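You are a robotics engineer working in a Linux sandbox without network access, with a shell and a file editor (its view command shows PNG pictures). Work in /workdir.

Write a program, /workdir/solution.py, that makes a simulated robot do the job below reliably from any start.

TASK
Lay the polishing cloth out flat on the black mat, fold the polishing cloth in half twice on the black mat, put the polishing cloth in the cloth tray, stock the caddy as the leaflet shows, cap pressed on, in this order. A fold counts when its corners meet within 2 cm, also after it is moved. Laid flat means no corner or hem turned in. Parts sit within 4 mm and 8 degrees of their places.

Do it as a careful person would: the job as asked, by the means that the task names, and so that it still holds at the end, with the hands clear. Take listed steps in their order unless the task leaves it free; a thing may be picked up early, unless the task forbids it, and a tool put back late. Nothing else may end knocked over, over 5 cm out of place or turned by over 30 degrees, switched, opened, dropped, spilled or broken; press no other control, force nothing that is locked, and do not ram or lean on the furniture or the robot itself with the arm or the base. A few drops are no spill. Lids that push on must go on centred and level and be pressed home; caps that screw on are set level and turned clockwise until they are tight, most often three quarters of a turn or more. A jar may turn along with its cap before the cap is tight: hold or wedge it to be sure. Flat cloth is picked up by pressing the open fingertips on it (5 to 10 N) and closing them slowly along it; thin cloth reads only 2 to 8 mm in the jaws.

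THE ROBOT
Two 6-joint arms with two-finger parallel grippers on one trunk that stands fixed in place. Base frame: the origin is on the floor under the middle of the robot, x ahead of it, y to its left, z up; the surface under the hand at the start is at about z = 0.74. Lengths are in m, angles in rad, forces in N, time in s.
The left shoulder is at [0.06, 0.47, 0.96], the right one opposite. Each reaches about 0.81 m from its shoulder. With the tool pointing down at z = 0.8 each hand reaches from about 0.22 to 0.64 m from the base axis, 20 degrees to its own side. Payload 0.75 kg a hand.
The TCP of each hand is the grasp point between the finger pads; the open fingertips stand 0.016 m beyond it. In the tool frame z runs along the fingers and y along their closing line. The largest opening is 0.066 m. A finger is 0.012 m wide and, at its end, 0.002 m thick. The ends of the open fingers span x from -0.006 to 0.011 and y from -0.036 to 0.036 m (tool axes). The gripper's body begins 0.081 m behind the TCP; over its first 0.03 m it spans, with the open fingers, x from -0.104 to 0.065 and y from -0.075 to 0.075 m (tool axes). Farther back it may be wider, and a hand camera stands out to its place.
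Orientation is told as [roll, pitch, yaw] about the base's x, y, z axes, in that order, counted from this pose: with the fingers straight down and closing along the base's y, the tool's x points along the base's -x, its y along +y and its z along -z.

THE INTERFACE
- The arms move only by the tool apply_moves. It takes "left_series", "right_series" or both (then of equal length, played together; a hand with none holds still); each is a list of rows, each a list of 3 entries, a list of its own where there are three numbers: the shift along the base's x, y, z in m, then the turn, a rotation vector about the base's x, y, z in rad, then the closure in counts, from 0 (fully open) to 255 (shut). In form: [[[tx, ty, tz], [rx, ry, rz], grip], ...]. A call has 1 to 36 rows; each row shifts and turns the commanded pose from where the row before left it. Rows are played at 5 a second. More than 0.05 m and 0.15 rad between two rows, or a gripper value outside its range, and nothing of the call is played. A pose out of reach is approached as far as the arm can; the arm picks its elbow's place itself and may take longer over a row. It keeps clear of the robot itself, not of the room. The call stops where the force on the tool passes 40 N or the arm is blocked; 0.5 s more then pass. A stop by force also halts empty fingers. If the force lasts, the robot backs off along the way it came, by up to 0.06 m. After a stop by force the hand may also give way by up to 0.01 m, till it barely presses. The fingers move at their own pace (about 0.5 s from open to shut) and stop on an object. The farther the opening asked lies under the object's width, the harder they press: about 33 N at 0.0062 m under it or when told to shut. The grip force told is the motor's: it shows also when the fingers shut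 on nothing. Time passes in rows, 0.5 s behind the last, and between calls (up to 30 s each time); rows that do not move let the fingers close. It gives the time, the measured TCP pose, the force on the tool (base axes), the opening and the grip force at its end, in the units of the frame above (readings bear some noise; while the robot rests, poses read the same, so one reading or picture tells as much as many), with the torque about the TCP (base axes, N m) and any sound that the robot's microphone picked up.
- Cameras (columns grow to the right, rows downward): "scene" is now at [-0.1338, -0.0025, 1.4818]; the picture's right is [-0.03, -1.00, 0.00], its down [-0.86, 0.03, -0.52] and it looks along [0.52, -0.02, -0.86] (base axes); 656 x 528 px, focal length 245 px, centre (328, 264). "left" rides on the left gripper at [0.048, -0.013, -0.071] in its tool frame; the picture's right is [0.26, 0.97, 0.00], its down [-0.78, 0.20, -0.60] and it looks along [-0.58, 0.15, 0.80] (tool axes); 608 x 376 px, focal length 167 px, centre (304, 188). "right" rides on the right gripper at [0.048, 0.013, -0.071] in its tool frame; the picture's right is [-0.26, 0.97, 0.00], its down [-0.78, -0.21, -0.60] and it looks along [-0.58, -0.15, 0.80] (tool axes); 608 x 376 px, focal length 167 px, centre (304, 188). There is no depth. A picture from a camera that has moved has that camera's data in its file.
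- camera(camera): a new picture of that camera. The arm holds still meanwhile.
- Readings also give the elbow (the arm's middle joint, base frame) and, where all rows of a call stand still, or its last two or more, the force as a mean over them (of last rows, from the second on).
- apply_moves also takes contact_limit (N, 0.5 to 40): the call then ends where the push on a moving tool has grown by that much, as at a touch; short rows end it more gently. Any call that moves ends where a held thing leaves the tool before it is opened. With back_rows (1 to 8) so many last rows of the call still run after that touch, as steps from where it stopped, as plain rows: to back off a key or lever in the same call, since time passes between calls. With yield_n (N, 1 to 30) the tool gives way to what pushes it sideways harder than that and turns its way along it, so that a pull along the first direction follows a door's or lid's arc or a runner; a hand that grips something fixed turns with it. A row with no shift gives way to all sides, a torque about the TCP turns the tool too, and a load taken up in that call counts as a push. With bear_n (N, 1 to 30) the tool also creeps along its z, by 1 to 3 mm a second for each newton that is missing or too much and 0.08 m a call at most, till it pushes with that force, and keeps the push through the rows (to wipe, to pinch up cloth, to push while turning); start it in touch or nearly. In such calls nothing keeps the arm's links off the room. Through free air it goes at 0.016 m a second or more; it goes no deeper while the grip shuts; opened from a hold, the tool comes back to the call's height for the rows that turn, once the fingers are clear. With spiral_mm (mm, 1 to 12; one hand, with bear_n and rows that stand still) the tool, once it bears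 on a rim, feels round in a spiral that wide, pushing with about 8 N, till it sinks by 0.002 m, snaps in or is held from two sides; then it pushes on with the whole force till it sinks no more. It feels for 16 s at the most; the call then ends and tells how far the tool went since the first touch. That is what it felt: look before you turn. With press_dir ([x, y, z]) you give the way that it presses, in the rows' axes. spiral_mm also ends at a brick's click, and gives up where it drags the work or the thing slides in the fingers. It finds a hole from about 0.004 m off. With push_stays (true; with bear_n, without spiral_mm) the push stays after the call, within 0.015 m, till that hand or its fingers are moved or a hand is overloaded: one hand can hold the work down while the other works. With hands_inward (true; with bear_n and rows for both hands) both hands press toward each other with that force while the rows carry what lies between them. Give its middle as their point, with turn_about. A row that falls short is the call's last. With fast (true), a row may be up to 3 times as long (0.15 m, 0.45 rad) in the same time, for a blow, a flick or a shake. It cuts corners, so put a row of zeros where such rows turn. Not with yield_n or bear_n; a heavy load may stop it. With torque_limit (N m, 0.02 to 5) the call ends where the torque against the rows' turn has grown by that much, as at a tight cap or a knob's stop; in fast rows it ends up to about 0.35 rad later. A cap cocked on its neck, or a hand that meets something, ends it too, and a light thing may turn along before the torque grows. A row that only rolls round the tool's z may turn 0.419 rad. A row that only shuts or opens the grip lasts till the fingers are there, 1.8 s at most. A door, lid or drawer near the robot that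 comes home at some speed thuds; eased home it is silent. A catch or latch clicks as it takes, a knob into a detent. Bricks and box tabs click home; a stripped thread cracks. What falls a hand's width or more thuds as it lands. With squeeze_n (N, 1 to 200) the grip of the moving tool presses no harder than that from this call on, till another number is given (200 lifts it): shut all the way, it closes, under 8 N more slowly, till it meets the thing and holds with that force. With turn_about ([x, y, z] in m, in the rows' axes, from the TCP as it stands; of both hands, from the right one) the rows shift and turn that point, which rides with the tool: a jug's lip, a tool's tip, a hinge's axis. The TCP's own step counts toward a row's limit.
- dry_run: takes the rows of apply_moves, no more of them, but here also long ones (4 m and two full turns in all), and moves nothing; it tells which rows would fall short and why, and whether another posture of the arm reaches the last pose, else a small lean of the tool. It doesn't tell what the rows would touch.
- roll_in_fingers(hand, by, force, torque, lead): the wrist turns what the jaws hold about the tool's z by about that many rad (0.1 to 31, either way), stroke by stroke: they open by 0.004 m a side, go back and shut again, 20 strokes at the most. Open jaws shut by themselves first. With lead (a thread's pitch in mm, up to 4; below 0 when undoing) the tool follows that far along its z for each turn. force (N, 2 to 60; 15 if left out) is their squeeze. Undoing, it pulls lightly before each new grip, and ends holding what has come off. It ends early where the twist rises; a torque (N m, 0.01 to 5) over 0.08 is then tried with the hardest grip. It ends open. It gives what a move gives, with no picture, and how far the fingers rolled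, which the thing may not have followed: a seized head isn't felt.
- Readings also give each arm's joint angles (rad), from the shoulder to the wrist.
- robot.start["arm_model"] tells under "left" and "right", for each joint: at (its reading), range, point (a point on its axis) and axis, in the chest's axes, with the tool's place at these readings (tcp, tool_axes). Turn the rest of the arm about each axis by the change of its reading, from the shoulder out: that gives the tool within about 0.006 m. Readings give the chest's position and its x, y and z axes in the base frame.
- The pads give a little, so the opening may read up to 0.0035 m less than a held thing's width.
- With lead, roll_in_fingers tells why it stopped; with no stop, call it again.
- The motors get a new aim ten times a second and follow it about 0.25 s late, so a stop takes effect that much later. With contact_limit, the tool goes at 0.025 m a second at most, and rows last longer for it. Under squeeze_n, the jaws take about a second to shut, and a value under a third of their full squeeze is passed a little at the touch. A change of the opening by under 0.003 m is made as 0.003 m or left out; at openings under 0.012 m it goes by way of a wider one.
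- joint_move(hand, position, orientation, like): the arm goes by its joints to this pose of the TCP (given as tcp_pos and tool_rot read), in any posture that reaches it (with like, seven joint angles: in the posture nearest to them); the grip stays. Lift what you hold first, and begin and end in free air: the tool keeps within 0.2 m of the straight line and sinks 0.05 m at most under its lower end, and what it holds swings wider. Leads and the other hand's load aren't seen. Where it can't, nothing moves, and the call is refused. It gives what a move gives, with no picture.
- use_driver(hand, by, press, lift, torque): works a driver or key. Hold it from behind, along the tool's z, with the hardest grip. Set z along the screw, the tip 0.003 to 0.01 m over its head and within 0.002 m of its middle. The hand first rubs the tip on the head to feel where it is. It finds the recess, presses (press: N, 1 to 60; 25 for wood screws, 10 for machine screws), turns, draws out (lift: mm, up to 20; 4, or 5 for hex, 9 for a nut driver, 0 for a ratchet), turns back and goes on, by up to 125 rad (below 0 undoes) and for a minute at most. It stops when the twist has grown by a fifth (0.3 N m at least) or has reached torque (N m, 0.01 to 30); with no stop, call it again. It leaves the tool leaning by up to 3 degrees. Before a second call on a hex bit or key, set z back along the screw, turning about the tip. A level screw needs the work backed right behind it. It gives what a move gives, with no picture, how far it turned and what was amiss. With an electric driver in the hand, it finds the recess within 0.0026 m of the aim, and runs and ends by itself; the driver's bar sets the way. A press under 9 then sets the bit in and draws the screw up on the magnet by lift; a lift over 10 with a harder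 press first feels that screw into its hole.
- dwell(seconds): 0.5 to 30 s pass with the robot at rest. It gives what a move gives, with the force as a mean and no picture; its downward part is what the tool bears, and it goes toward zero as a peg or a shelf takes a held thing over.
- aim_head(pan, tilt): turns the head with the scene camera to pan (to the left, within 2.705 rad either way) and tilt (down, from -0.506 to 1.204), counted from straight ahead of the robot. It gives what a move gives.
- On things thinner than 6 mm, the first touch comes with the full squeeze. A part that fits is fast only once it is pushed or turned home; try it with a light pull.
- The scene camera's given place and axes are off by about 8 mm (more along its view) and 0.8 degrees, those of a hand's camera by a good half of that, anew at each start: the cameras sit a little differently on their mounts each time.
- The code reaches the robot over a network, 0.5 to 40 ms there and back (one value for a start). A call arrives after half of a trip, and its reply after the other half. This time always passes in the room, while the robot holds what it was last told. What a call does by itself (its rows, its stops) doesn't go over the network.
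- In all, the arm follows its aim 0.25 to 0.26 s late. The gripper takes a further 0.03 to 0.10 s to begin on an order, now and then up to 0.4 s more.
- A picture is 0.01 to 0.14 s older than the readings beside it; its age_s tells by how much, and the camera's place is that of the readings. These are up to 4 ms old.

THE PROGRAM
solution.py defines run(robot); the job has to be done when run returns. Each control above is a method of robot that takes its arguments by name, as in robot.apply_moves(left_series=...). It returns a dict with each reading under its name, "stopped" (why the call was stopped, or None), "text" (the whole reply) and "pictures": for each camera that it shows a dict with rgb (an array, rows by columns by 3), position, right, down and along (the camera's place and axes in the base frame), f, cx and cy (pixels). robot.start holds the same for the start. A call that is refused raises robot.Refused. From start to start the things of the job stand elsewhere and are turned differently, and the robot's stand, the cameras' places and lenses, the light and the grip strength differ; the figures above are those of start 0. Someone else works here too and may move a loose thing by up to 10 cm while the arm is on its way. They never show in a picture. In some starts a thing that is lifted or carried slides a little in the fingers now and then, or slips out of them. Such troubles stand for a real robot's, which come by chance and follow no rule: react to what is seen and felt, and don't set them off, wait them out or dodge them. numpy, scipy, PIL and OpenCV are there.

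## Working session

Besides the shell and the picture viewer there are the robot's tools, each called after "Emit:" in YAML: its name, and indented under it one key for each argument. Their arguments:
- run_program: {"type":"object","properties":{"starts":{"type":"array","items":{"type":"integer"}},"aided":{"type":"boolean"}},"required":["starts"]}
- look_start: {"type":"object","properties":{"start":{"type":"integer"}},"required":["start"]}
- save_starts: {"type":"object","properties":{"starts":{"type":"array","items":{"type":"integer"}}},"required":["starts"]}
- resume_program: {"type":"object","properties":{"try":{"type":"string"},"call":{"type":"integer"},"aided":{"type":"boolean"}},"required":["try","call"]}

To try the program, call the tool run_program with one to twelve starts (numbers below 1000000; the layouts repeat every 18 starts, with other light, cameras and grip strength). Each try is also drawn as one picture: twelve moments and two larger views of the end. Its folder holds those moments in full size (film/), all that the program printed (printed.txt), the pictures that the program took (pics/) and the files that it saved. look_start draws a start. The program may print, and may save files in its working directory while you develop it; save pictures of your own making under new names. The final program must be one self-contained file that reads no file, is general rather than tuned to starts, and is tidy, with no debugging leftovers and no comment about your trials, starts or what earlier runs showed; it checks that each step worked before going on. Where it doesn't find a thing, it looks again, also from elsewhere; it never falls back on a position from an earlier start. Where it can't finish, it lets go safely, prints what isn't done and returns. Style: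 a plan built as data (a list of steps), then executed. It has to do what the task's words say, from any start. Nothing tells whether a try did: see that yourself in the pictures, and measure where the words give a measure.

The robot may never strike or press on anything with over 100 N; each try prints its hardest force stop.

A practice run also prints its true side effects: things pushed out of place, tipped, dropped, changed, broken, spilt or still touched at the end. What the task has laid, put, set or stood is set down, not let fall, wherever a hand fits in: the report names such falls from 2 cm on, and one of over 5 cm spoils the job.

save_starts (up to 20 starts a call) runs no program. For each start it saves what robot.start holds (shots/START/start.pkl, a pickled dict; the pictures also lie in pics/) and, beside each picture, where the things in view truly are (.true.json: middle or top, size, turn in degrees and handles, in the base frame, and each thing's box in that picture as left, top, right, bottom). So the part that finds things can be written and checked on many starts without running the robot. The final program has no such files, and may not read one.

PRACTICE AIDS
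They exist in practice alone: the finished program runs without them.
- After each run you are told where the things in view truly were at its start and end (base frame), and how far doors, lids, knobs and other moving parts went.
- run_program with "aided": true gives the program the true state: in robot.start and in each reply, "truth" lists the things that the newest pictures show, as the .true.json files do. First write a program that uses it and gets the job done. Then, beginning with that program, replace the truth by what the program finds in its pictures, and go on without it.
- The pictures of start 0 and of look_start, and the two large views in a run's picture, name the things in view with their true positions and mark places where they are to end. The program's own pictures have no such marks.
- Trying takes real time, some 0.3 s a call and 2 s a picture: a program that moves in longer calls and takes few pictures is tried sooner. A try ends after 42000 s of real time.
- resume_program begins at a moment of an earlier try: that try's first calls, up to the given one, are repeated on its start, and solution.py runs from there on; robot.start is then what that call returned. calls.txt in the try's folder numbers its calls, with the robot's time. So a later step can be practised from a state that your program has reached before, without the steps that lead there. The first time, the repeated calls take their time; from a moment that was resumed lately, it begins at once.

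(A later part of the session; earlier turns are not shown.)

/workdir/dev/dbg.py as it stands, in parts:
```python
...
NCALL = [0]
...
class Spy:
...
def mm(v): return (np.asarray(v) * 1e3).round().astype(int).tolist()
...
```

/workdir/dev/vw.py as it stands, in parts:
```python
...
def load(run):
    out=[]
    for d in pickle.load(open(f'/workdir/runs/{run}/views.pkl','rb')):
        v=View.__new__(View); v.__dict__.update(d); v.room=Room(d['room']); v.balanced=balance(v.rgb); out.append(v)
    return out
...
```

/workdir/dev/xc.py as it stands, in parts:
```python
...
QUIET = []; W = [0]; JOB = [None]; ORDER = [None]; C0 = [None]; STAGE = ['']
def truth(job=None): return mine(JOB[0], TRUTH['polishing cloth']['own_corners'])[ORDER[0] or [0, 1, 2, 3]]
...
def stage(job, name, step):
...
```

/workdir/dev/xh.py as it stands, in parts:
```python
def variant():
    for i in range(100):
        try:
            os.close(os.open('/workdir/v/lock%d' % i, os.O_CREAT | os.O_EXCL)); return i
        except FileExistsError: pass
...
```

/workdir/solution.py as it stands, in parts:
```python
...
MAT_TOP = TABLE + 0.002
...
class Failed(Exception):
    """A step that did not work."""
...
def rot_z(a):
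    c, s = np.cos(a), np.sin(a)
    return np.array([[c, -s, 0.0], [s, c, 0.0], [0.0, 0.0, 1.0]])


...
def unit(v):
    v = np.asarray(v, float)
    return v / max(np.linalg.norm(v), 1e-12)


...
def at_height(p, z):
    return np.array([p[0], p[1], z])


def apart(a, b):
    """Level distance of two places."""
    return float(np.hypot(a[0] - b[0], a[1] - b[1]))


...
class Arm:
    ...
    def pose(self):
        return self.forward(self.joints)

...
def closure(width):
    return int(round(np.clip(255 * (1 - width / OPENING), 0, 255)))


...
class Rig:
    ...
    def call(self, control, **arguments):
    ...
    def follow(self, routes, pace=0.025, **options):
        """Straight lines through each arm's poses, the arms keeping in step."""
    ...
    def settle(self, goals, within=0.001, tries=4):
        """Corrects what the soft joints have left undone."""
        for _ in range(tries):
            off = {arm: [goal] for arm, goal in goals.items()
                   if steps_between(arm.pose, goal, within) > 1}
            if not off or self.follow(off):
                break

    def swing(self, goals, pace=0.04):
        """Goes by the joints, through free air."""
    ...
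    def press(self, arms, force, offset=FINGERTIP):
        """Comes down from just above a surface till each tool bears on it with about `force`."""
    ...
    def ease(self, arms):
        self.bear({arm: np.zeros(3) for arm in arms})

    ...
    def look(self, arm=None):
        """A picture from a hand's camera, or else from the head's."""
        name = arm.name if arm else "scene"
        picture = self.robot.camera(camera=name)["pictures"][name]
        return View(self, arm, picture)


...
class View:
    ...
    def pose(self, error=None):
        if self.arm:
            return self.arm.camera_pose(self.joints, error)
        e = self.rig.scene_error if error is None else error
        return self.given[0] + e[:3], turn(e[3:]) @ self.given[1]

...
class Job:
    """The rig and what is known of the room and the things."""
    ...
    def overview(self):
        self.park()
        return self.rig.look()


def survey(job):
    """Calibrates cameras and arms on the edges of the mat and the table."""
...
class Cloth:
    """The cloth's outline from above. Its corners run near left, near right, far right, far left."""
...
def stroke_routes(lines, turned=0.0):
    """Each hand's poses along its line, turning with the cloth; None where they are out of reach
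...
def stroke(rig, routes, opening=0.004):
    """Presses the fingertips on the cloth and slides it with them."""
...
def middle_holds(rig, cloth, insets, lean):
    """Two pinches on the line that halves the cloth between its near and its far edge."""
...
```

```bash
cd /workdir; cat dev/src/45_fold.py; cat dev/dbg.py dev/xc.py dev/x39.py dev/xh.py; cat dev/build.py
```

```text
# ---------------------------------------------------------------- folding

RIDGE_OPENING = 0.043
RIDGE_WIDTH = 0.016
HANG_HEIGHT = 0.168
LAY_FROM = 0.56
# Way gone and height of the fingertips while hanging cloth is drawn down on the mat.
LAY = ((0.005, 0.150, 1.0), (0.06, 0.132, 0.9), (0.12, 0.112, 0.7), (0.17, 0.085, 0.4), (0.22, 0.048, 0.15), (0.26, 0.015, 0.0))
P = dict(tilt=0.55, inset1=0.022, lean1=0.35, insetL=0.034, insetR=0.034, lean2=-0.42, op=0.043, ease=0.016, force=8.0, lay=LAY, inner2=0.034, tilt2=0.0, tidy=True, shut=0.0, **{'from': 0.56})


def middle_holds(rig, cloth, insets, lean):
    """Two pinches on the line that halves the cloth between its near and its far edge."""
    holds = []
    for arm, inset in zip(rig.arms.values(), insets):
        out = arm.side * cloth.leftward
        point = cloth.rim(cloth.centre, out) - inset * out
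        point = (cloth.rim(point, cloth.ahead) + cloth.rim(point, -cloth.ahead)) / 2
        holds.append(Hold(arm, point, cloth.yaw - np.sign(lean) * arm.side * np.pi / 2, lean))
    return holds


def raise_ridge(rig, holds):
    """Both hands gather all layers into one ridge, and grip it at its foot."""
    arms = [hold.arm for hold in holds]
    for arm in arms:
        arm.grip = closure(P['op'])
    rig.swing({h.arm: (h.pose(0.05)[0] + [0.0, 0.02 * h.arm.side, 0.0], h.pose()[1]) for h in holds})
    low = {hold.arm: hold.pose(0.007) for hold in holds}
    rig.follow({arm: [pose] for arm, pose in low.items()}, 0.018)
    rig.settle(low, 0.0007, 4)
    rig.press(arms, P['force'])
    for width, rows in ((P['ease'], 6), (P['shut'], 7)) if P['ease'] else ((P['shut'], 10),):
        rig.nudge(dict.fromkeys(arms, 0 * UP), closure(width), rows)
        rig.open_to(arms, width)
        rig.ease(arms)


def halves(rig, hold):
    """How far the cloth reaches from a hand's shut fingers, toward the robot and away from it."""
    view, tip = rig.look(hold.arm), hold.arm.tip
    camera_side = hold.arm.pose[1][:, 0] * [1, 1, 0]
    ahead = np.cross(unit(camera_side), UP)
    ahead *= np.sign(ahead[0])
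    steps = np.arange(0.04, 0.2, 0.001)
    lengths = []
    for way in (-1, 1):
        line = at_height(tip + 0.008 * unit(camera_side), hold.point[2]) + way * steps[:, None] * ahead
        pixels = view.pixels(line)
        lengths.append(steps[is_yellow(colours_at(view.rgb, pixels)) & view.shows(pixels)].max(initial=0.0))
    return np.array(lengths)


def hang_and_lay(rig, holds):
    """Lifts the ridge till both halves hang, and draws them down on each other toward the robot."""
    middle = (rig.left.tip + rig.right.tip) / 2
    spokes = [(hold.arm.tip - middle) * [1, 1, 0] for hold in holds]

    def go(stations, pace):
        carry(rig, {hold.arm: [(np.array([x, middle[1], MAT_TOP + height]) + spoke, rot_y(-tilt * P['tilt']) @ hold.pose()[1])
                               for x, height, tilt in stations] for hold, spoke in zip(holds, spokes)}, pace)

    go([(middle[0], HANG_HEIGHT, 0.0)], 0.02)
    span = tauten(rig, apart(*spokes) + 0.006)
    spokes = [span / 2 * unit(spoke) for spoke in spokes]
    go([(P['from'], HANG_HEIGHT, 1.0)], 0.02)
    rig.call("dwell", seconds=1.0)
    probe(rig, 'hang')
    go([(P['from'] - gone, height, tilt) for gone, height, tilt in P['lay']], 0.015)
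    rig.open_to(rig.arms.values(), 0.03)


def fold(job, insets, lean, level, layers):
    rig = job.rig
    for attempt in range(4):
        cloth = Cloth(job.overview(), job.room, MAT_TOP + level)
        holds = middle_holds(rig, cloth, np.add(insets, 0.003 * attempt), lean)
        probe(rig, 'before', holds)
        raise_ridge(rig, holds)
        lengths = np.array([halves(rig, hold) for hold in holds])
        STAGE[0] == 'f2' and note('halves', *mm(lengths.ravel()), 'w', *[round(h.arm.width * 1e3, 1) for h in holds])
        probe(rig, 'pinch')
        if layers == 1 or (rig.left.width > 0.0026 and lengths.min() > 0.1285 and np.abs(lengths[:, 0] - lengths[:, 1]).max() < 0.013):
            break
        if attempt < 3:
            spread(rig, dict.fromkeys(rig.arms.values(), 0 * UP))
    hang_and_lay(rig, holds)


def fold_once(job):
    keep = dict(P); P.update(op=0.043, ease=0.016, force=8.0, shut=0.0, lay=LAY, tilt=0.55, **{'from': 0.56})
    fold(job, (P['inset1'],) * 2, P['lean1'], 0.001, 1)
    P.update(keep)


def fold_again(job):
    fold(job, (P['insetL'], P['insetR']), P['lean2'], 0.004, 2)


def turn_strip(job):
    """Slides the halved cloth round by a quarter turn, so that both hands reach its middle."""
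    cloth = Cloth(job.overview(), job.room, MAT_TOP + 0.004)
    start, goal = at_height(cloth.centre, MAT_TOP), job.room.mat + [-0.02, 0.03, 0.0]
    spokes = np.array([0.0, 0.12, 0.0]), np.array([0.02, -0.11, 0.0])
    routes = stroke_routes({
        arm: [start + s * (goal - start) + rot_z(cloth.yaw + s * (np.pi / 2 + 0.03 - cloth.yaw)) @ spoke * (1 + 0.02 * s)
              for s in np.linspace(0, 1, 10)] for arm, spoke in zip(job.rig.arms.values(), spokes)}, np.pi / 2 - cloth.yaw)
    if not routes:
        raise Failed("the halved cloth is out of reach")
    stroke(job.rig, routes)


def face_tray(job):
    """Twists the folded cloth round under the open fingertips, its last fold toward the tray."""
    arm, view = job.rig.right, job.overview()
    cloth = Cloth(view, job.room, MAT_TOP + 0.008)
    tray, yaw = find_tray(view, job.room)
    start, way = at_height(cloth.centre, MAT_TOP + 0.005), heading(yaw + np.pi / 2)
    goal = at_height(tray + (job.room.mat[1] + 0.07 - tray[1]) / way[1] * way, start[2])
    turned = yaw + np.pi / 2 - cloth.yaw
    stroke(job.rig, {arm: [arm.within_reach(start + s * (goal - start), tool_axes(yaw + 0.7 + (s - 1) * turned))
                           for s in np.linspace(0, 1, 8)]}, OPENING)


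def grip_fold(job, cloth, inner=0.034):
    """One fingertip presses on the layers behind the last fold, the other scoops the fold up."""
    rig, arm = job.rig, job.rig.right
    outer, thick = 0.012, 0.0046
    out = -cloth.leftward
    nose = cloth.rim(cloth.centre, out)
    axes = turn(np.cross(UP, out) * np.arcsin(thick * 0.6 / (inner + outer))) @ tool_axes(cloth.yaw)
    point = at_height(nose + (outer - inner) / 2 * out, MAT_TOP + thick * 0.7)
    arm.grip = closure(inner + outer)
    rig.swing({arm: (point + 0.06 * UP - axes @ FINGERTIP, axes)})
    low = {arm: (point + 0.007 * UP - axes @ FINGERTIP, axes)}
    rig.follow({arm: [low[arm]]}, 0.018)
    rig.settle(low, 0.001, 3)
    rig.press(low, PINCH_FORCE)
    rig.nudge({arm: 0 * UP}, 255, rows=7)
    rig.open_to([arm], 0.0)
    rig.ease(low)


def tidy(job):
    rig, arm = job.rig, job.rig.right
    cloth = Cloth(job.overview(), job.room, MAT_TOP + 0.008)
    grip_fold(job, cloth); probe(rig, 'picked')
    start, way = at_height(arm.tip, MAT_TOP), -cloth.leftward
    carry(rig, {arm: [(start + gone * way + height * UP, tool_axes(cloth.yaw)) for gone, height in ((0.02, 0.03), (0.05, 0.03), (0.09, 0.014))]}, 0.015)
    rig.open_to([arm], 0.024)


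def put_in_tray(job):
    """Grips the last fold and draws the cloth over the tray's rim, so that its layers never hang apart."""
    rig, arm = job.rig, job.rig.right
    view = job.overview()
    cloth = Cloth(view, job.room, MAT_TOP + 0.008)
    tray, yaw = find_tray(view, job.room)
    grip_fold(job, cloth, P['inner2']); probe(rig, 'picked')
    axes, way = tool_axes(yaw), heading(yaw - np.pi / 2)
    carry(rig, {arm: [(at_height(arm.tip + 0.04 * way, TABLE + 0.045), axes)]
                + [(tray + gone * way + height * UP, axes) for gone, height in ((-0.04, 0.041), (0.03, 0.02), (0.072, 0.016))]}, 0.015)
    rig.open_to([arm], 0.024)


import pickle, time, os
np.set_printoptions(precision=4, suppress=True, linewidth=170)
TRUTH = {}
NCALL = [0]
def note_truth(r):
    for t in r.get('truth') or []:
        TRUTH[t['name'] + ('*' if 'top' in t else '')] = t
class Spy:
    def __init__(self, robot):
        self.robot, self.start, self.Refused = robot, robot.start, robot.Refused
        note_truth(robot.start)
    def __getattr__(self, name):
        def f(**kw):
            r = getattr(self.robot, name)(**kw)
            NCALL[0] += 1
            note_truth(r)
            for l in r.get('text', '').splitlines():
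                if 'sound' in l or 'heard' in l or 'click' in l: print('   [call %d %s]' % (NCALL[0], l[:80]))
            if r.get('stopped') and 'left the tool' not in r['stopped']: print('   [call %d stopped: %s]' % (NCALL[0], str(r['stopped'])[:150]))
            return r
        return f
def mine(job, p):
    m = TRUTH['black mat*']['top']
    return job.room.mat + (np.asarray(p) - m) @ rot_z(job.room.mat_yaw).T
def cloth_truth(job, tag=''):
    t = TRUTH['polishing cloth']
    c = mine(job, t['own_corners'])
    print(tag, 'call', NCALL[0], 'open', t['lies_open'], 'top', t['top_z'], 'corners', np.round(c, 3).tolist(), 'clock %.0f' % (time.time() - T0))
    return c
def save_state(job):
    r = job.rig
    d = {k: v for k, v in vars(job).items() if k not in ('rig', 'room')}
    pickle.dump((job.room.numbers, r.scene_error, {h: (a.error, a.mount, a.lead, a.grip) for h, a in r.arms.items()}, TRUTH, NCALL[0]), open('state%d.pkl' % NCALL[0], 'wb'))
def load_state(robot, path):
    room, se, arms, tr, NCALL[0] = pickle.load(open(path, 'rb'))
    TRUTH.update(tr)
    rb = Spy(robot)
    st = dict(pickle.load(open('/workdir/shots/0/start.pkl', 'rb')))
    real = rb.start
    rb.start = st
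    job = Job(rb)
    job.room, job.rig.scene_error = Room(room), se
    for h, a in job.rig.arms.items():
        a.error, a.mount, a.lead, a.grip = arms[h]
        if 'left_width' in real: a.read(real)
    job.rig.call('dwell', seconds=0.5)
    return job
T0 = time.time()
def run(robot):
    import traceback
    try: main(robot)
    except Exception as e:
        print('ERR', repr(e), [f'{f.name}:{f.lineno}' for f in traceback.extract_tb(e.__traceback__)][1:])
def mm(v): return (np.asarray(v) * 1e3).round().astype(int).tolist()
def note(*a): print(' ', *a)
PEEK = [False]
def peek(rig):
    if PEEK[0]:
        rig.look(); print('   corners', [mm(np.array(c) - [0, 0, .742]) for c in TRUTH['polishing cloth']['own_corners']])
def report(job, cl, on_mat): pass
QUIET = []; W = [0]; JOB = [None]; ORDER = [None]; C0 = [None]; STAGE = ['']
def truth(job=None): return mine(JOB[0], TRUTH['polishing cloth']['own_corners'])[ORDER[0] or [0, 1, 2, 3]]
def set_order():
    """nl, nr, fr, fl of the flat cloth"""
    ORDER[0] = None; c = truth(); m = c.mean(0)
    ORDER[0] = [int(np.argmax((c - m) @ d)) for d in ([-1, 1, 0], [-1, -1, 0], [1, -1, 0], [1, 1, 0])]; TRUTH['order'] = ORDER[0]
def gaps(tag):
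    c = truth()
    if STAGE[0] in ('f1', 'turn'):
        print(tag, 'L', mm(c[3] - c[0])[:2], 'R', mm(c[2] - c[1])[:2], 'len', mm([apart(c[0], c[1]), apart(c[2], c[3])]))
    else:
        c = c[[3, 0, 1, 2]]; d = c - c.mean(0)
        if STAGE[0] in ('face', 'tidy', 'tray'): d = d @ rot_z(np.pi / 2)
        W[0] = mm(max(np.linalg.norm(a - b) for a in c for b in c))
        print(tag, 'x', *mm(d[:, 0]), 'y', *mm(d[:, 1]), *(['z'] + mm(c[:, 2] - MAT_TOP) if 'hang' in tag else []), 'WORST' if 'free' in tag else 'worst', W[0])
def probe(rig, tag, holds=None):
    if STAGE[0] == 'f1': return
    if tag == 'before':
        C0[0] = c = truth(); return
    rig.look()
    if tag == 'pinch': d = truth() - C0[0]; print(' gather low', *mm(d[[0, 1], 0]), 'top', *mm(d[[3, 2], 0]))
    else: gaps(' ' + tag)
def stage(job, name, step):
    STAGE[0] = name; step(job); view = job.overview()
    if name in ():
        cl = Cloth(view, job.room, MAT_TOP + .003); c = truth(); m = (c[2] + c[3]) / 2; w = unit(at_height(m - cl.centre, 0)); w = unit(np.cross(UP, c[2] - c[3])) * np.sign(np.cross(UP, c[2] - c[3]) @ w)
        print(' bulge', mm([(cl.rim(at_height(p - .04 * w, MAT_TOP), w) - m) @ w for p in np.linspace(c[3], c[2], 7)[1:-1]]), 'sides', mm(cl.sides), 'yaw %.2f' % cl.yaw)
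    if name == 'flat': set_order()
    elif name in QUIET: pass
    else: gaps('%s c%d free' % (name, NCALL[0]))
    save_state(job)
def resume(robot, path):
    job = JOB[0] = load_state(robot, '/workdir/runs/' + path); ORDER[0] = TRUTH.get('order'); return job
X, Y = np.eye(3)[:2]
def turn2(job, back, grow):
    cloth = Cloth(job.overview(), job.room, MAT_TOP + 0.004)
    start, goal = at_height(cloth.centre, MAT_TOP), job.room.mat + [-0.02, 0.03, 0.0]
    spokes = np.array([0.02, 0.12, 0.0]), np.array([0.03, -0.11, 0.0])
    total = np.pi / 2 - cloth.yaw
    S = [(s, s * (total + 0.03 + back)) for s in np.linspace(0, 1, 10)] + ([(1, total + 0.03 + back / 2), (1, total + 0.0)] if back else [])
    routes = stroke_routes({arm: [start + s * (goal - start) + rot_z(cloth.yaw + a) @ spoke * (1 + grow * s) for s, a in S]
                            for arm, spoke in zip(job.rig.arms.values(), spokes)}, total)
    if not routes: raise Failed("the halved cloth is out of reach")
    stroke(job.rig, routes)
def stretch(job, cloth, inset=.035, pull=.008):
    rig = job.rig; c = cloth.corners; along = unit(at_height(c[3] - c[0], 0))
    far, near = at_height(c[3] - .03 * along - inset * cloth.leftward, MAT_TOP), at_height(c[0] + .03 * along - inset * cloth.leftward, MAT_TOP)
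    routes = stroke_routes({rig.left: np.linspace(far, far + pull * along, 3), rig.right: np.linspace(near, near - pull * along, 3)})
    if not routes: raise Failed('stretch out of reach')
    stroke(rig, routes)
def shape(cloth):
    nl, nr, fr, fl = cloth.corners; rows = at_height(nl - nr + fl - fr, 0); across = unit(rows); along = -np.cross(UP, across)
    mid = at_height(cloth.centre, MAT_TOP + .004); s = [cloth.rim(mid + k * along, -across) @ across for k in (-.125, 0, .125)]
    c = truth()
    return 'spine %+d %+d' % tuple(mm([s[0] - s[1], s[2] - s[1]])) + ' off %d %d len %d %d' % (*mm([(c[3] - c[0]) @ along, (c[2] - c[1]) @ along]), *mm([apart(c[0], c[1]), apart(c[2], c[3])]))
def ridge2(rig, holds, lift):
    arms = [hold.arm for hold in holds]
    for arm in arms: arm.grip = closure(.043)
    rig.swing({h.arm: (h.pose(0.05)[0] + [0.0, 0.02 * h.arm.side, 0.0], h.pose()[1]) for h in holds})
    low = {hold.arm: hold.pose(0.007) for hold in holds}
    rig.follow({arm: [pose] for arm, pose in low.items()}, 0.018)
    rig.settle(low, 0.0007, 4)
    rig.press(arms, 8.0); z0 = [a.tip[2] for a in arms]
    rig.nudge(dict.fromkeys(arms, 0 * UP), closure(.016), 6); rig.open_to(arms, .016)
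    rig.ease(arms)
    if lift: rig.follow({a: [(at_height(a.place, a.place[2] + z + lift - a.tip[2]), a.pose[1])] for a, z in zip(arms, z0)})
    dz = [a.tip[2] - z for a, z in zip(arms, z0)]
    rig.nudge(dict.fromkeys(arms, 0 * UP), 255, 7); rig.open_to(arms, 0); rig.ease(arms)
    return dz
def attempt(job, cloth, insets, lift):
    rig = job.rig; holds = middle_holds(rig, cloth, insets, -.42)
    for h in holds: h.point = h.point + .0025 * cloth.ahead
    c0 = truth(); sh = shape(cloth); dz = ridge2(rig, holds, lift)
    lengths = np.array([halves(rig, hold) for hold in holds]); rig.look(); c = truth(); t = rig.left.tip
    print(' ', sh, '| dz', *mm(dz), '| low', *mm([t[0] - c[0, 0], c[1, 0] - t[0]]), 'top', *mm([t[0] - c[3, 0], c[2, 0] - t[0]]), 'w %.1f %.1f' % (rig.left.width * 1e3, rig.right.width * 1e3), 'h', *mm(lengths.ravel()))
    return holds
def main(robot):
    V = variant(); lift = (0, .003)[V % 2]; insets = ((.034, .034), (.042, .026))[V // 2 % 2]; back = (0, .12, .06)[V // 4 % 3]
    print('V', V, 'lift', lift, insets, 'back', back); QUIET.extend(['f1', 'turn'])
    job = JOB[0] = Job(Spy(robot)); survey(job); rig = job.rig
    stage(job, 'flat', lay_flat); stage(job, 'f1', fold_once); stage(job, 'turn', lambda j: turn2(j, back, .05)); STAGE[0] = 'f2'
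    for k in range(2):
        cloth = Cloth(job.overview(), job.room, MAT_TOP + .004)
        holds = attempt(job, cloth, insets, lift)
        if k == 0:
            rig.press(rig.arms.values(), 5.0); rig.nudge(dict.fromkeys(rig.arms.values(), 0 * UP), closure(.056), rows=6); rig.ease(rig.arms.values())
            cloth = Cloth(job.overview(), job.room, MAT_TOP + .004); print(' ', shape(cloth), '(spread)')
            stretch(job, cloth)
    stage(job, 'f2', lambda j: hang_and_lay(rig, holds))
def variant():
    for i in range(100):
        try:
            os.close(os.open('/workdir/v/lock%d' % i, os.O_CREAT | os.O_EXCL)); return i
        except FileExistsError: pass
def tip_pose(tip, axes): return tip - axes @ FINGERTIP, axes
import sys,glob
src=''.join(open(f).read() for f in sorted(glob.glob('/workdir/dev/src/*.py')))
open('/workdir/dev/lib.py','w').write(src)
if len(sys.argv)>1:
    extra=''.join('\n\n'+open('/workdir/dev/'+a).read() for a in sys.argv[1:] if a!='final')
    open('/workdir/solution.py','w').write(src.rstrip('\n')+'\n'+extra)
```

```bash
cd /workdir; for d in runs/089_start*; do echo "$d $(ls $d/state*.pkl | xargs -n1 basename | tr '\n' ' ')"; grep -E "^V|spine|WORST" $d/printed.txt | cut -c1-150; done
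```

```text
runs/089_start211 state120.pkl state134.pkl state207.pkl state86.pkl 
V 3 lift 0.003 (0.042, 0.026) back 0
  spine +6 -18 off 6 5 len 302 301 | dz 1 1 | low 154 149 top 134 136 w 1.8 1.8 h 147 141 139 137
  spine +5 -20 off 4 -5 len 302 291 (spread)
  spine +5 -16 off -3 -4 len 298 296 | dz 4 2 | low 152 148 top 135 132 w 1.8 2.3 h 144 141 135 134
f2 c207 free x -17 -15 45 -12 y 36 -8 -59 32 WORST 113
runs/089_start212 state112.pkl state122.pkl state192.pkl state79.pkl 
V 0 lift 0 (0.034, 0.034) back 0
  spine -3 -6 off 4 3 len 302 301 | dz 1 1 | low 152 147 top 136 136 w 2.0 2.0 h 143 142 141 132
  spine +3 -10 off 6 0 len 300 294 (spread)
  spine +1 -7 off 0 1 len 297 298 | dz 4 2 | low 133 133 top 133 128 w 3.2 2.0 h 133 128 138 132
f2 c192 free x -10 6 6 -2 y 2 8 -5 -4 WORST 18
runs/089_start213 state116.pkl state132.pkl state206.pkl state85.pkl 
V 11 lift 0.003 (0.042, 0.026) back 0.06
  spine -2 -13 off 2 1 len 302 301 | dz 2 5 | low 139 132 top 135 133 w 3.9 1.9 h 131 134 139 139
  spine -1 -21 off 4 2 len 301 299 (spread)
  spine +3 -21 off 1 2 len 301 301 | dz 2 3 | low 137 133 top 135 134 w 3.7 1.9 h 132 133 139 138
f2 c206 free x -11 4 6 2 y 2 9 -7 -3 WORST 20
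runs/089_start214 state120.pkl state136.pkl state205.pkl state89.pkl 
V 10 lift 0 (0.042, 0.026) back 0.06
  spine -6 -8 off 4 3 len 302 301 | dz 2 1 | low 157 140 top 135 134 w 1.8 1.9 h 148 134 143 133
  spine +5 -17 off 21 0 len 302 281 (spread)
  spine +4 -17 off 20 1 len 303 284 | dz 1 2 | low 137 132 top 122 134 w 3.1 2.8 h 130 133 127 136
f2 c205 free x -24 6 10 7 y -5 -13 5 12 WORST 35
runs/089_start217 state107.pkl state119.pkl state194.pkl state73.pkl 
V 4 lift 0 (0.034, 0.034) back 0.12
  spine -4 -8 off 4 3 len 302 301 | dz 3 3 | low 161 138 top 127 133 w 2.0 2.0 h 152 133 144 133
  spine +14 -10 off 35 -6 len 300 260 (spread)
  spine +16 -12 off 28 -4 len 298 266 | dz 6 0 | low 154 135 top 123 102 w 2.3 7.8 h 146 133 199 135
f2 c194 free x -36 26 30 -20 y 32 -14 -52 34 WORST 107
runs/089_start219 state107.pkl state121.pkl state193.pkl state75.pkl 
V 6 lift 0 (0.042, 0.026) back 0.12
  spine +1 -14 off 4 4 len 301 301 | dz 8 1 | low 156 145 top 127 135 w 1.6 1.8 h 150 137 141 132
  spine +9 -20 off 25 -8 len 303 271 (spread)
  spine +9 -13 off 20 -8 len 299 271 | dz 0 0 | low 148 152 top 93 133 w 2.5 2.5 h 140 145 134 130
f2 c193 free x -73 4 61 8 y 84 -36 -95 47 WORST 223
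runs/089_start221 state118.pkl state132.pkl state202.pkl state85.pkl 
V 8 lift 0 (0.034, 0.034) back 0.06
  spine +2 -17 off 2 0 len 302 300 | dz 3 4 | low 153 140 top 135 135 w 1.9 1.9 h 146 136 143 135
  spine +8 -8 off 15 -1 len 294 278 (spread)
  spine +7 -11 off 14 -1 len 299 284 | dz 2 5 | low 148 148 top 131 133 w 1.9 8.3 h 143 143 132 134
f2 c202 free x -34 18 25 -9 y 33 -4 -44 15 WORST 97
runs/089_start222 state105.pkl state121.pkl state198.pkl state74.pkl 
V 5 lift 0.003 (0.034, 0.034) back 0.12
  spine -1 -13 off 5 5 len 301 301 | dz 5 3 | low 136 134 top 132 136 w 3.6 2.0 h 133 133 135 131
  spine +4 -16 off 2 0 len 287 285 (spread)
  spine +3 -15 off 2 1 len 292 291 | dz 2 5 | low 130 133 top 117 132 w 8.9 2.6 h 125 132 130 133
f2 c198 free x -37 24 25 -11 y 34 -20 -32 17 WORST 91
runs/089_start223 state109.pkl state122.pkl state196.pkl state75.pkl 
V 9 lift 0.003 (0.034, 0.034) back 0.06
  spine -4 -8 off 3 3 len 301 301 | dz 1 1 | low 134 135 top 130 137 w 3.9 2.0 h 132 134 137 132
  spine +2 -6 off 3 2 len 287 286 (spread)
  spine +0 -12 off 3 2 len 298 297 | dz 1 4 | low 134 135 top 131 138 w 3.9 2.7 h 127 135 129 132
f2 c196 free x -16 5 7 5 y 5 7 -10 -3 WORST 27
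runs/089_start224 state110.pkl state121.pkl state192.pkl state79.pkl 
V 7 lift 0.003 (0.042, 0.026) back 0.12
  spine +1 -13 off 4 3 len 302 301 | dz 0 0 | low 153 147 top 137 136 w 2.0 1.8 h 145 141 138 134
  spine +6 -20 off 6 -6 len 303 290 (spread)
  spine +4 -15 off -3 -5 len 296 293 | dz 5 1 | low 150 147 top 136 131 w 1.8 1.8 h 142 141 140 141
f2 c192 free x -26 5 45 -25 y 86 -75 -98 86 WORST 197
runs/089_start225 state109.pkl state121.pkl state193.pkl state77.pkl 
V 2 lift 0 (0.042, 0.026) back 0
  spine +3 -16 off 6 5 len 303 302 | dz 3 3 | low 127 132 top 117 132 w 3.0 1.8 h 123 134 138 138
  spine +0 -19 off 9 2 len 302 295 (spread)
  spine +0 -18 off 5 4 len 301 300 | dz 7 4 | low 135 133 top 132 135 w 3.0 2.0 h 131 134 138 138
f2 c193 free x -14 4 6 4 y 1 6 -6 -2 WORST 20
runs/089_start226 state114.pkl state124.pkl state201.pkl state84.pkl 
V 1 lift 0.003 (0.034, 0.034) back 0
  spine +2 -12 off 4 3 len 301 300 | dz 2 2 | low 136 133 top 132 136 w 4.3 2.2 h 132 134 136 134
  spine +2 -8 off 4 4 len 283 283 (spread)
  spine +2 -12 off 4 5 len 291 292 | dz 2 2 | low 133 135 top 128 138 w 4.1 2.4 h 129 136 132 133
f2 c201 free x -12 6 4 3 y 1 5 -6 1 WORST 18
```

```bash
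cd /workdir; cat dev/src/60_stock.py; cat dev/yc.py dev/y2.py
```

```text
# ---------------------------------------------------------------- stocking the caddy

# Where the hands look for a thing that the head does not see.
LOOKOUTS = (("right", 0.58, -0.42), ("right", 0.42, -0.52), ("right", 0.42, -0.12), ("left", 0.48, 0.08),
            ("left", 0.52, 0.33), ("right", 0.72, -0.42))
CAP_FORCES = 12.0, 21.0, 30.0


def floor_at(job, point):
    tray, yaw = job.tray
    if np.abs((point - tray) @ rot_z(yaw))[:2].max() < TRAY_SIDE / 2 - 0.005:
        return TRAY_FLOOR
    return MAT_TOP if job.room.mat_margin(point) > 0 else TABLE


def spot_part(job, view, kind, near=None):
    """A loose part in a picture: anywhere on the table, or else near a place."""
    room = job.room

    def allowed(point):
        if near is not None:
            return apart(point, near) < 0.03
        return (room.near < point[0] < room.far and room.right < point[1] < room.left
                and box_gaps(point[None], *job.leaflet)[0] > 0
                and all(apart(point, job.caddy.seat(done).foot) > 0.03 for done in job.stocked))

    return find_part(view, kind, lambda point: floor_at(job, point), allowed)


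def look_at(job, arm, point, yaw, height=CLEAR_HEIGHT):
    """A picture of a point, taken between the open fingers with their tips at this height."""
    arm.grip = 0
    for lean in np.arange(0.0, 0.9, 0.1):
        axes = turn(lean * np.cross(heading(arm.outward(point)), UP)) @ tool_axes(yaw)
        ray = axes @ [-0.25, 0.0, 1.0]
        camera = point + ray * (height + (axes @ (arm.mount[0] - FINGERTIP))[2] - point[2]) / ray[2]
        pose = camera - axes @ arm.mount[0], axes
        if arm.strain(pose) < 1.2:
            return job.look_from(arm, pose)
    raise Failed(f"a place is out of the {arm.name} arm's reach")


def take_stock(job):
    """Finds the tray, the leaflet, the loose parts and roughly the caddy in the head's picture."""
    view = job.overview()
    job.tray, job.leaflet = find_tray(view, job.room), find_leaflet(view, job.room)
    loose = {kind: spot_part(job, view, kind) for kind in KINDS if kind not in job.stocked}
    job.parts = {kind: part for kind, part in loose.items() if part}
    return rough_caddy(view, job.room)


def inspect_caddy(job, rough, kind):
    """Measures the caddy with the left hand's camera, and tells whether the part sits in its place."""
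    arm = job.rig.left
    for guess, spin in itertools.product([caddy for caddy in (rough, job.caddy) if caddy], (0.0, 0.6, -0.6)):
        outward = arm.outward(guess.middle)
        yaw = outward + wrap(2 * (guess.yaw + np.pi / 2 - outward)) / 2 + spin
        view = look_at(job, arm, guess.middle + WELL_RIM * UP, yaw)
        caddy, score = fit_caddy(view, guess, job.stocked, BOTTLE if kind is CAP else kind)
        probe_caddy(job, view, caddy, score)
        if score > 0.45:
            job.caddy, seat = caddy, caddy.seat(kind)
            job.parts.update({done: caddy.seat(done) for done in job.stocked})
            seen = find_part(view, kind, lambda _: seat.foot[2], lambda point: apart(point, seat.foot) < 0.02, False)
            probe_seat(job, view, seat, seen)
            return seen is not None and apart(seen.foot, seat.foot) < 0.0045
    raise Failed("the caddy is not in view")


def search(job, kind):
    for hand, x, y in LOOKOUTS:
        arm, point = job.rig.arms[hand], np.array([x, y, TABLE])
        if part := spot_part(job, look_at(job, arm, point, arm.outward(point), TABLE + 0.2), kind):
            return part
    raise Failed(f"the {kind.name} is not in view")


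def reversed_part(part):
    return Part(part.kind, part.at(part.kind.height), -part.axis)


def find_open_end(job, cap):
    """Looks at a lying cap from both ends, and gives it with its foot at the open one."""
    arm, evidence = job.rig.left, 0.0
    for way in (-1, 1):
        yaw = arm.outward(cap.foot)
        axes = tool_axes(yaw + 0.75 * wrap(bearing(-way * cap.axis) - yaw))
        middle = cap.at(CAP.height / 2)
        view = job.look_from(arm, arm.within_reach(at_height(middle + 0.05 * way * cap.axis, TABLE + 0.045), axes))
        seen = spot_part(job, view, CAP, middle)
        if seen is None or seen.upright:
            raise Failed("the cap is not where it was")
        cap = seen if seen.axis @ cap.axis > 0 else reversed_part(seen)
        evidence += hollowness(view, cap)
        probe_cap(job, view, cap, evidence)
    if abs(evidence) < 0.12:
        raise Failed("the cap's open end is not in view")
    return cap if evidence > 0 else reversed_part(cap)


def pick(job, move):
    """Looks at the part from just above, grips it, and gives its place in the tool's frame;
    None where it needs a new plan."""
    rig, arm, part = job.rig, move.arm, move.part
    kind, grip = part.kind, part.at(part.kind.grip_height)
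    top = part.at(kind.height)[2] if part.upright else grip[2] + kind.radius
    arm.grip = closure(opening_for(kind))
    view = job.look_from(arm, raised(move.pick, min(top, grip[2] + 0.04) + 0.03))
    seen = spot_part(job, view, kind, grip)
    probe_seen(job, view, kind, seen)
    if seen is None:
        raise Failed(f"the {kind.name} is not where it was")
    job.parts[kind] = seen = reversed_part(seen) if kind is CAP and seen.axis @ part.axis < -0.5 else seen
    if apart(seen.at(kind.grip_height), grip) > 0.008 or seen.axis @ part.axis < np.cos(0.2):
        return None
    axes = turn(np.cross(part.axis, seen.axis)) @ move.pick[1]
    pose = seen.at(kind.grip_height) - axes @ GRIP_POINT, axes
    if rig.follow({arm: [(pose[0] + 0.015 * UP, axes), pose]}, 0.012):
        raise Failed("a hand struck something")
    rig.settle({arm: pose}, 0.001, 3)
    rig.stand({arm: [255] * 8}, squeeze_n=kind.squeeze)
    place, axes = arm.pose
    axis = seen.axis @ axes
    by_ends = abs(axis[1]) > 0.7
    if not 0.7 < arm.width / (kind.height if by_ends else 2 * kind.radius) < 1.15:
        let_go(rig, arm)
        raise Failed(f"the {kind.name} is not in the fingers")
    axis = unit(axis * ([0, 1, 0] if by_ends else [1, 0, 1]))
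    return Part(kind, (seen.at(kind.grip_height) - place) @ axes * [1, 0, 1] - kind.grip_height * axis, axis)


def pose_for(held, goal, axes):
    """The tool's pose near `axes` that puts the held part at the goal."""
    if goal.upright:
        axes = turn(np.cross(axes @ held.axis, UP)) @ axes
    height = 0.0 if goal.upright else held.kind.grip_height
    return goal.at(height) - axes @ held.at(height), axes


class Slipped(Failed):
    """A part has left the fingers."""


def haul(rig, arm, poses, pace):
    """Moves a gripped part through the poses."""
    width = arm.width
    stopped = rig.follow({arm: poses}, pace)
    if arm.width < 0.6 * width or "left the tool" in (stopped or ""):
        raise Slipped("a part slipped out of the fingers")
    if stopped:
        raise Failed("a hand struck something")


def let_go(rig, arm):
    rig.stand({arm: [closure(min(OPENING, arm.width + 0.012))] * 3})
    rig.follow({arm: [(arm.place + 0.03 * UP, arm.pose[1])]}, 0.015)


def set_down(job, arm, held, pose):
    haul(job.rig, arm, [(pose[0] + 0.008 * UP, pose[1])], 0.015)
    haul(job.rig, arm, [(pose[0] - 0.001 * UP, pose[1])], 0.004)
    probe_held(job, arm, held, 'down')


def hover(rig, arm, pose, height):
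    above = pose[0] + height * UP, pose[1]
    haul(rig, arm, [above], 0.012)
    rig.settle({arm: above}, 0.0005, 4)


def insert(job, arm, held, pose):
    """Lowers a part into its well, feeling round for it where the rim is in the way."""
    rig, depth = job.rig, entry_depth(held.kind)
    hover(rig, arm, pose, depth + 0.004)
    probe_held(job, arm, held, 'above', True)
    haul(rig, arm, [(pose[0] + (depth - 0.009) * UP, pose[1])], 0.004)
    if (arm.place - pose[0])[2] > depth - 0.003:
        note('SPIRAL', mm(arm.place - pose[0] - depth * UP))
        rig.stand({arm: [arm.grip] * 10}, bear_n=4, spiral_mm=5, press_dir=[0, 0, -1])
    haul(rig, arm, [(at_height(arm.place, pose[0][2] - 0.001), pose[1])], 0.006)
    probe_held(job, arm, held, 'in', True)
    if (arm.place - pose[0])[2] > depth / 2:
        raise Failed(f"the {held.kind.name} does not go into its well")


def press_home(rig, arm, offset, snaps):
    """Presses harder and harder; tells whether more than so many snaps have been heard."""
    for force in CAP_FORCES:
        rig.press([arm], force, offset)
        if rig.snaps > snaps:
            break
    rig.ease([arm])
    return rig.snaps > snaps


def put_cap_on(job, arm, held, pose):
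    rig, snaps = job.rig, job.rig.snaps
    hover(rig, arm, pose, entry_depth(CAP) + 0.004)
    probe_held(job, arm, held, 'above', True)
    haul(rig, arm, [(pose[0] - 0.002 * UP, pose[1])], 0.005)
    if (arm.place - pose[0])[2] > 0.011 and rig.snaps == snaps:
        raise Failed("the cap does not go over the nozzle")
    job.cap_pressed = press_home(rig, arm, GRIP_POINT, snaps)


def press_loose_cap(job):
    """Presses a cap that sits loose on the bottle with the shut fingertips."""
    arm, top = job.rig.left, job.caddy.seat(CAP).at(CAP.height)
    arm.grip = 255
    pose = arm.within_reach(top + 0.006 * UP, tool_axes(arm.outward(top)))
    job.approach(arm, pose)
    job.rig.settle({arm: pose})
    press_home(job.rig, arm, FINGERTIP, job.rig.snaps)
    job.cap_pressed = True


def bring(job, move, finish):
    """Carries a part along its planned way, and back where it cannot be left at the end. Tells whether it moved."""
    rig, arm = job.rig, move.arm
    held = pick(job, move)
    if held is None:
        return False
    level = move.route[0][0][2]
    try:
        haul(rig, arm, [(at_height(arm.place, level), arm.pose[1])], 0.015)
        haul(rig, arm, move.route[1:], 0.025)
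        finish(job, arm, held, pose_for(held, move.goal, move.place[1]))
    except Slipped:
        raise
    except Failed:
        rig.ease([arm])
        haul(rig, arm, [(at_height(arm.place, level), arm.pose[1])], 0.015)
        nearest = int(np.argmin([apart(place, arm.place) for place, _ in move.route]))
        haul(rig, arm, move.route[nearest::-1], 0.025)
        set_down(job, arm, held, pose_for(held, move.part, move.pick[1]))
        raise
    finally:
        let_go(rig, arm)
    job.parts[held.kind] = move.goal
    return True


def next_move(job, kind):
    """The way into the caddy where the left hand can take it, or else to the mat between the arms."""
    rig, part = job.rig, job.parts[kind]
    if kind is CAP and not part.upright and any(apart(part.foot, goal.foot) < 0.04 and abs(part.axis @ goal.axis) > 0.9
                                                for goal in relay_goals(job, kind, True)):
        job.parts[kind] = part = find_open_end(job, part)
        if move := plan_move(job, rig.left, part, [job.caddy.seat(kind)], entry_depth(kind)):
            return move, put_cap_on
    if kind is not CAP and part.upright:
        if move := plan_move(job, rig.left, part, [job.caddy.seat(kind)], entry_depth(kind)):
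            return move, insert
    arms = sorted(rig.arms.values(), key=lambda arm: apart(arm.shoulder, part.foot))
    for lying, arm in itertools.product((True,) if kind is CAP else (False, True), arms):
        if move := plan_move(job, arm, part, relay_goals(job, kind, lying)):
            return move, set_down
    raise Failed(f"no hand can take the {kind.name} where it is")


def stock(job, kind):
    """Puts one part in its place, and looks that it sits there."""
    for _ in range(8):
        try:
            if inspect_caddy(job, take_stock(job), kind):
                if kind is not CAP or job.cap_pressed:
                    job.stocked.append(kind)
                    return
                press_loose_cap(job)
                continue
            if kind not in job.parts:
                job.parts[kind] = search(job, kind)
            for _ in range(5):
                move, finish = next_move(job, kind)
                if bring(job, move, finish) and finish is not set_down:
                    break
        except Failed as trouble:
            print(f"Looking again for the {kind.name}: {trouble}.")
    raise Failed(f"the {kind.name} is not in its place")


VIEWS = []
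def keep(job, tag, view):
    VIEWS.append(dict(tag=tag, rgb=view.rgb, f=view.f, centre=view.centre, place=view.place, axes=view.axes, arm=view.arm and view.arm.name,
                      tool=view.arm and view.arm.pose, width=view.arm and view.arm.width, room=job.room.numbers,
                      truth={k: dict(t, mine=mine(job, t['centre'])) for k, t in TRUTH.items() if isinstance(t, dict) and 'centre' in t}))
    pickle.dump(VIEWS, open('views.pkl', 'wb'))
    return view
def true_at(job, name): return mine(job, TRUTH[name]['centre'])
def m1(v): return (np.asarray(v) * 1e3).round(1).tolist()
LINE = []
def say(*a): LINE.append(' '.join(map(str, a)))
def flush(): print(' ', ' | '.join(LINE)); LINE.clear()
def probe_caddy(job, view, caddy, score):
    keep(job, 'caddy', view); t = TRUTH['cleaning caddy']
    say('cad', *mm(caddy.middle - true_at(job, 'cleaning caddy'))[:2], '%.0f' % np.degrees(wrap(caddy.yaw - np.radians(t['yaw']))), 's%.2f' % score)
def probe_seat(job, view, seat, seen):
    if seen: say('seat', *mm(seen.foot - seat.foot)[:2])
def probe_cap(job, view, cap, evidence):
    keep(job, 'capend', view); say('end %.2f' % evidence)
def probe_seen(job, view, kind, seen):
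    keep(job, 'hover ' + kind.name, view)
    say(view.arm.name[0].upper() + 'c%d' % NCALL[0], *(mm(seen.at(kind.height / 2) - true_at(job, kind.name))[:2] + ['' if seen.upright else 'ly'] if seen else ['NONE']))
def probe_held(job, arm, held, tag, seat=False):
    kind = held.kind
    if tag == 'down' or tag == 'on' or tag == 'in': return
    keep(job, tag + ' ' + kind.name, job.rig.look(arm)); VIEWS[-1]['held'] = (held.foot, held.axis)
    place, axes = arm.pose; t = TRUTH[kind.name]; true = true_at(job, kind.name)
    say(tag, *mm(true - place - axes @ held.at(kind.height / 2)), 't%d' % t['tilt'])
def seated(job):
    job.overview(); c = TRUTH['cleaning caddy']; cd = Caddy(at_height(c['centre'], c['foot_top_z'][0]), np.radians(c['yaw']))
    note('END', *['%s %s t%d' % (k.name[-4:], mm(np.array(TRUTH[k.name]['centre']) - cd.seat(k).at(k.height / 2)), TRUTH[k.name]['tilt']) for k in KINDS if k.name in TRUTH])
def main(robot):
    job = JOB[0] = Job(Spy(robot)); survey(job)
    for kind in KINDS:
        try: stock(job, kind)
        finally: flush()
    seated(job)
```

```bash
cd /workdir; python3 - <<'E'
import pickle
for f in ['runs/089_start226/state201.pkl','runs/089_start226/state114.pkl']:
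    s=pickle.load(open(f,'rb'))
    print(s[3]['polishing cloth'])
E
ls runs/089_start226; sed -n 1,3p runs/089_start226/calls.txt; tail -3 runs/089_start226/calls.txt; python3 -c "import mujoco; print(mujoco.__version__)"; nproc
```

```text
{'name': 'polishing cloth', 'centre': [0.357, -0.024, 0.747], 'corners': [[0.432, 0.054, 0.743], [0.284, 0.05, 0.767], [0.291, -0.092, 0.752], [0.437, -0.098, 0.759]], 'top_z': 0.768, 'own_corners': [[0.432, 0.054, 0.743], [0.431, 0.043, 0.745], [0.429, 0.05, 0.749], [0.414, 0.05, 0.743]], 'lies_open': 0.27}
{'name': 'polishing cloth', 'centre': [0.36, -0.04, 0.744], 'corners': [[0.292, 0.111, 0.753], [0.275, -0.187, 0.752], [0.425, -0.193, 0.746], [0.44, 0.112, 0.743]], 'top_z': 0.758, 'own_corners': [[0.44, 0.112, 0.743], [0.423, -0.189, 0.743], [0.425, -0.193, 0.746], [0.436, 0.107, 0.745]], 'lies_open': 0.53}
calls.txt
film
film.png
pics
printed.txt
solution.py
state114.pkl
state124.pkl
state201.pkl
state84.pkl
1 1.1 s aim_head
2 4.4 s apply_moves
3 4.4 s camera
199 315.1 s apply_moves
200 319.5 s apply_moves
201 319.5 s camera
3.10.0
2
```

```bash
cd /workdir
cat > dev/x40.py <<'E'
X, Y = np.eye(3)[:2]
RES = []
def record(**k): RES.append(k); pickle.dump(RES, open('res.pkl', 'wb'))
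def turn2(job, grow):
    cloth = Cloth(job.overview(), job.room, MAT_TOP + 0.004)
    start, goal = at_height(cloth.centre, MAT_TOP), job.room.mat + [-0.02, 0.03, 0.0]
    spokes = np.array([0.02, 0.12, 0.0]), np.array([0.03, -0.11, 0.0])
    total = np.pi / 2 - cloth.yaw
    routes = stroke_routes({arm: [start + s * (goal - start) + rot_z(cloth.yaw + s * (total + .03)) @ spoke * (1 + grow * s) for s in np.linspace(0, 1, 10)]
                            for arm, spoke in zip(job.rig.arms.values(), spokes)}, total)
    if not routes: raise Failed("the halved cloth is out of reach")
    stroke(job.rig, routes)
def stretch(job, cloth, inset=.04, pull=.013):
    rig = job.rig; c = cloth.corners; along = unit(at_height(c[3] - c[0], 0))
    far, near = at_height(c[3] - .03 * along - inset * cloth.leftward, MAT_TOP), at_height(c[0] + .03 * along - inset * cloth.leftward, MAT_TOP)
    shift = (job.room.mat + [-0.02, 0.03, 0.0] - cloth.centre) * [1, 1, 0]
    routes = stroke_routes({rig.left: np.linspace(far, far + pull * along + shift, 3), rig.right: np.linspace(near, near - pull * along + shift, 3)})
    if not routes: raise Failed('stretch out of reach')
    stroke(rig, routes)
def down(rig, holds, op, force=8.0):
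    arms = [hold.arm for hold in holds]
    for arm in arms: arm.grip = closure(op)
    rig.swing({h.arm: (h.pose(0.05)[0] + [0.0, 0.02 * h.arm.side, 0.0], h.pose()[1]) for h in holds})
    low = {hold.arm: hold.pose(0.007) for hold in holds}
    rig.follow({arm: [pose] for arm, pose in low.items()}, 0.018)
    rig.settle(low, 0.0007, 4)
    rig.press(arms, force)
    return arms
def play(rig, arms, shifts, widths):
    series = {a.name + '_series': [[(np.array(s) * ([1, a.side, 1] if len(s) == 4 else 1)).tolist(), [0, 0, 0], closure(w)] for s, w in zip(shifts, widths)] for a in arms}
    for a in arms: a.grip = closure(widths[-1])
    rig.call('apply_moves', **series)
METHODS = 'base slide dither op66 op54 aim-5 inset15 slow'.split()
def test(job, m):
    rig = job.rig; cloth = Cloth(job.overview(), job.room, MAT_TOP + .004); c0 = truth()
    holds = middle_holds(rig, cloth, (.015 if m == 'inset15' else .034, .034), -.42)
    for h in holds: h.point = h.point + (-.004 if m == 'aim-5' else .002) * cloth.ahead
    op = {'op66': .066, 'op54': .054}.get(m, .043); end = op - .016
    arms = down(rig, holds, op); t = rig.left.tip; Z = np.zeros(3)
    if m == 'slide': play(rig, arms, [.004 * cloth.leftward] * 8 + [Z], [op] * 3 + list(np.linspace(op, end, 5)[1:]) + [end] * 2)
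    elif m == 'dither': play(rig, arms, [s * .008 * cloth.leftward for s in (1, 1, -1, -1, -1, 1, 1, 0, 0)], [op] + list(np.linspace(op, end, 6)[1:]) + [end] * 3)
    elif m == 'slow': play(rig, arms, [Z] * 20, list(np.repeat(np.linspace(op, end, 6)[1:], 4)))
    else: play(rig, arms, [Z] * 6, list(np.linspace(op, end, 5)[1:]) + [end] * 2)
    rig.look(); c1 = truth(); w = rig.left.width
    play(rig, arms, [Z] * 6, list(np.linspace(end, op, 5)[1:]) + [op] * 2); rig.ease(arms)
    cloth = Cloth(job.overview(), job.room, MAT_TOP + .004); c2 = truth()
    record(m=m, c0=c0, c1=c1, c2=c2, tip=t, w=w, call=NCALL[0])
    stretch(job, cloth)
    return '%s %d' % (m, mm(apart(c0[0], c0[1]) - apart(c1[0], c1[1])))
def main(robot):
    V = variant(); QUIET.extend(['f1', 'turn'])
    job = JOB[0] = Job(Spy(robot)); survey(job); rig = job.rig
    stage(job, 'flat', lay_flat); stage(job, 'f1', fold_once); stage(job, 'turn', lambda j: turn2(j, .05)); STAGE[0] = 'f2'
    order = np.roll(np.array(METHODS)[[0, 1, 3, 5, 2, 6, 4, 7]][::1 if V % 2 else -1], V * 3)
    print(*[test(job, str(m)) for m in order])
E
rm -f v/lock*; python3 dev/build.py dbg.py xh.py xc.py x40.py; python3 -m pyflakes solution.py | head
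```

```text
python3.13: No module named pyflakes
```

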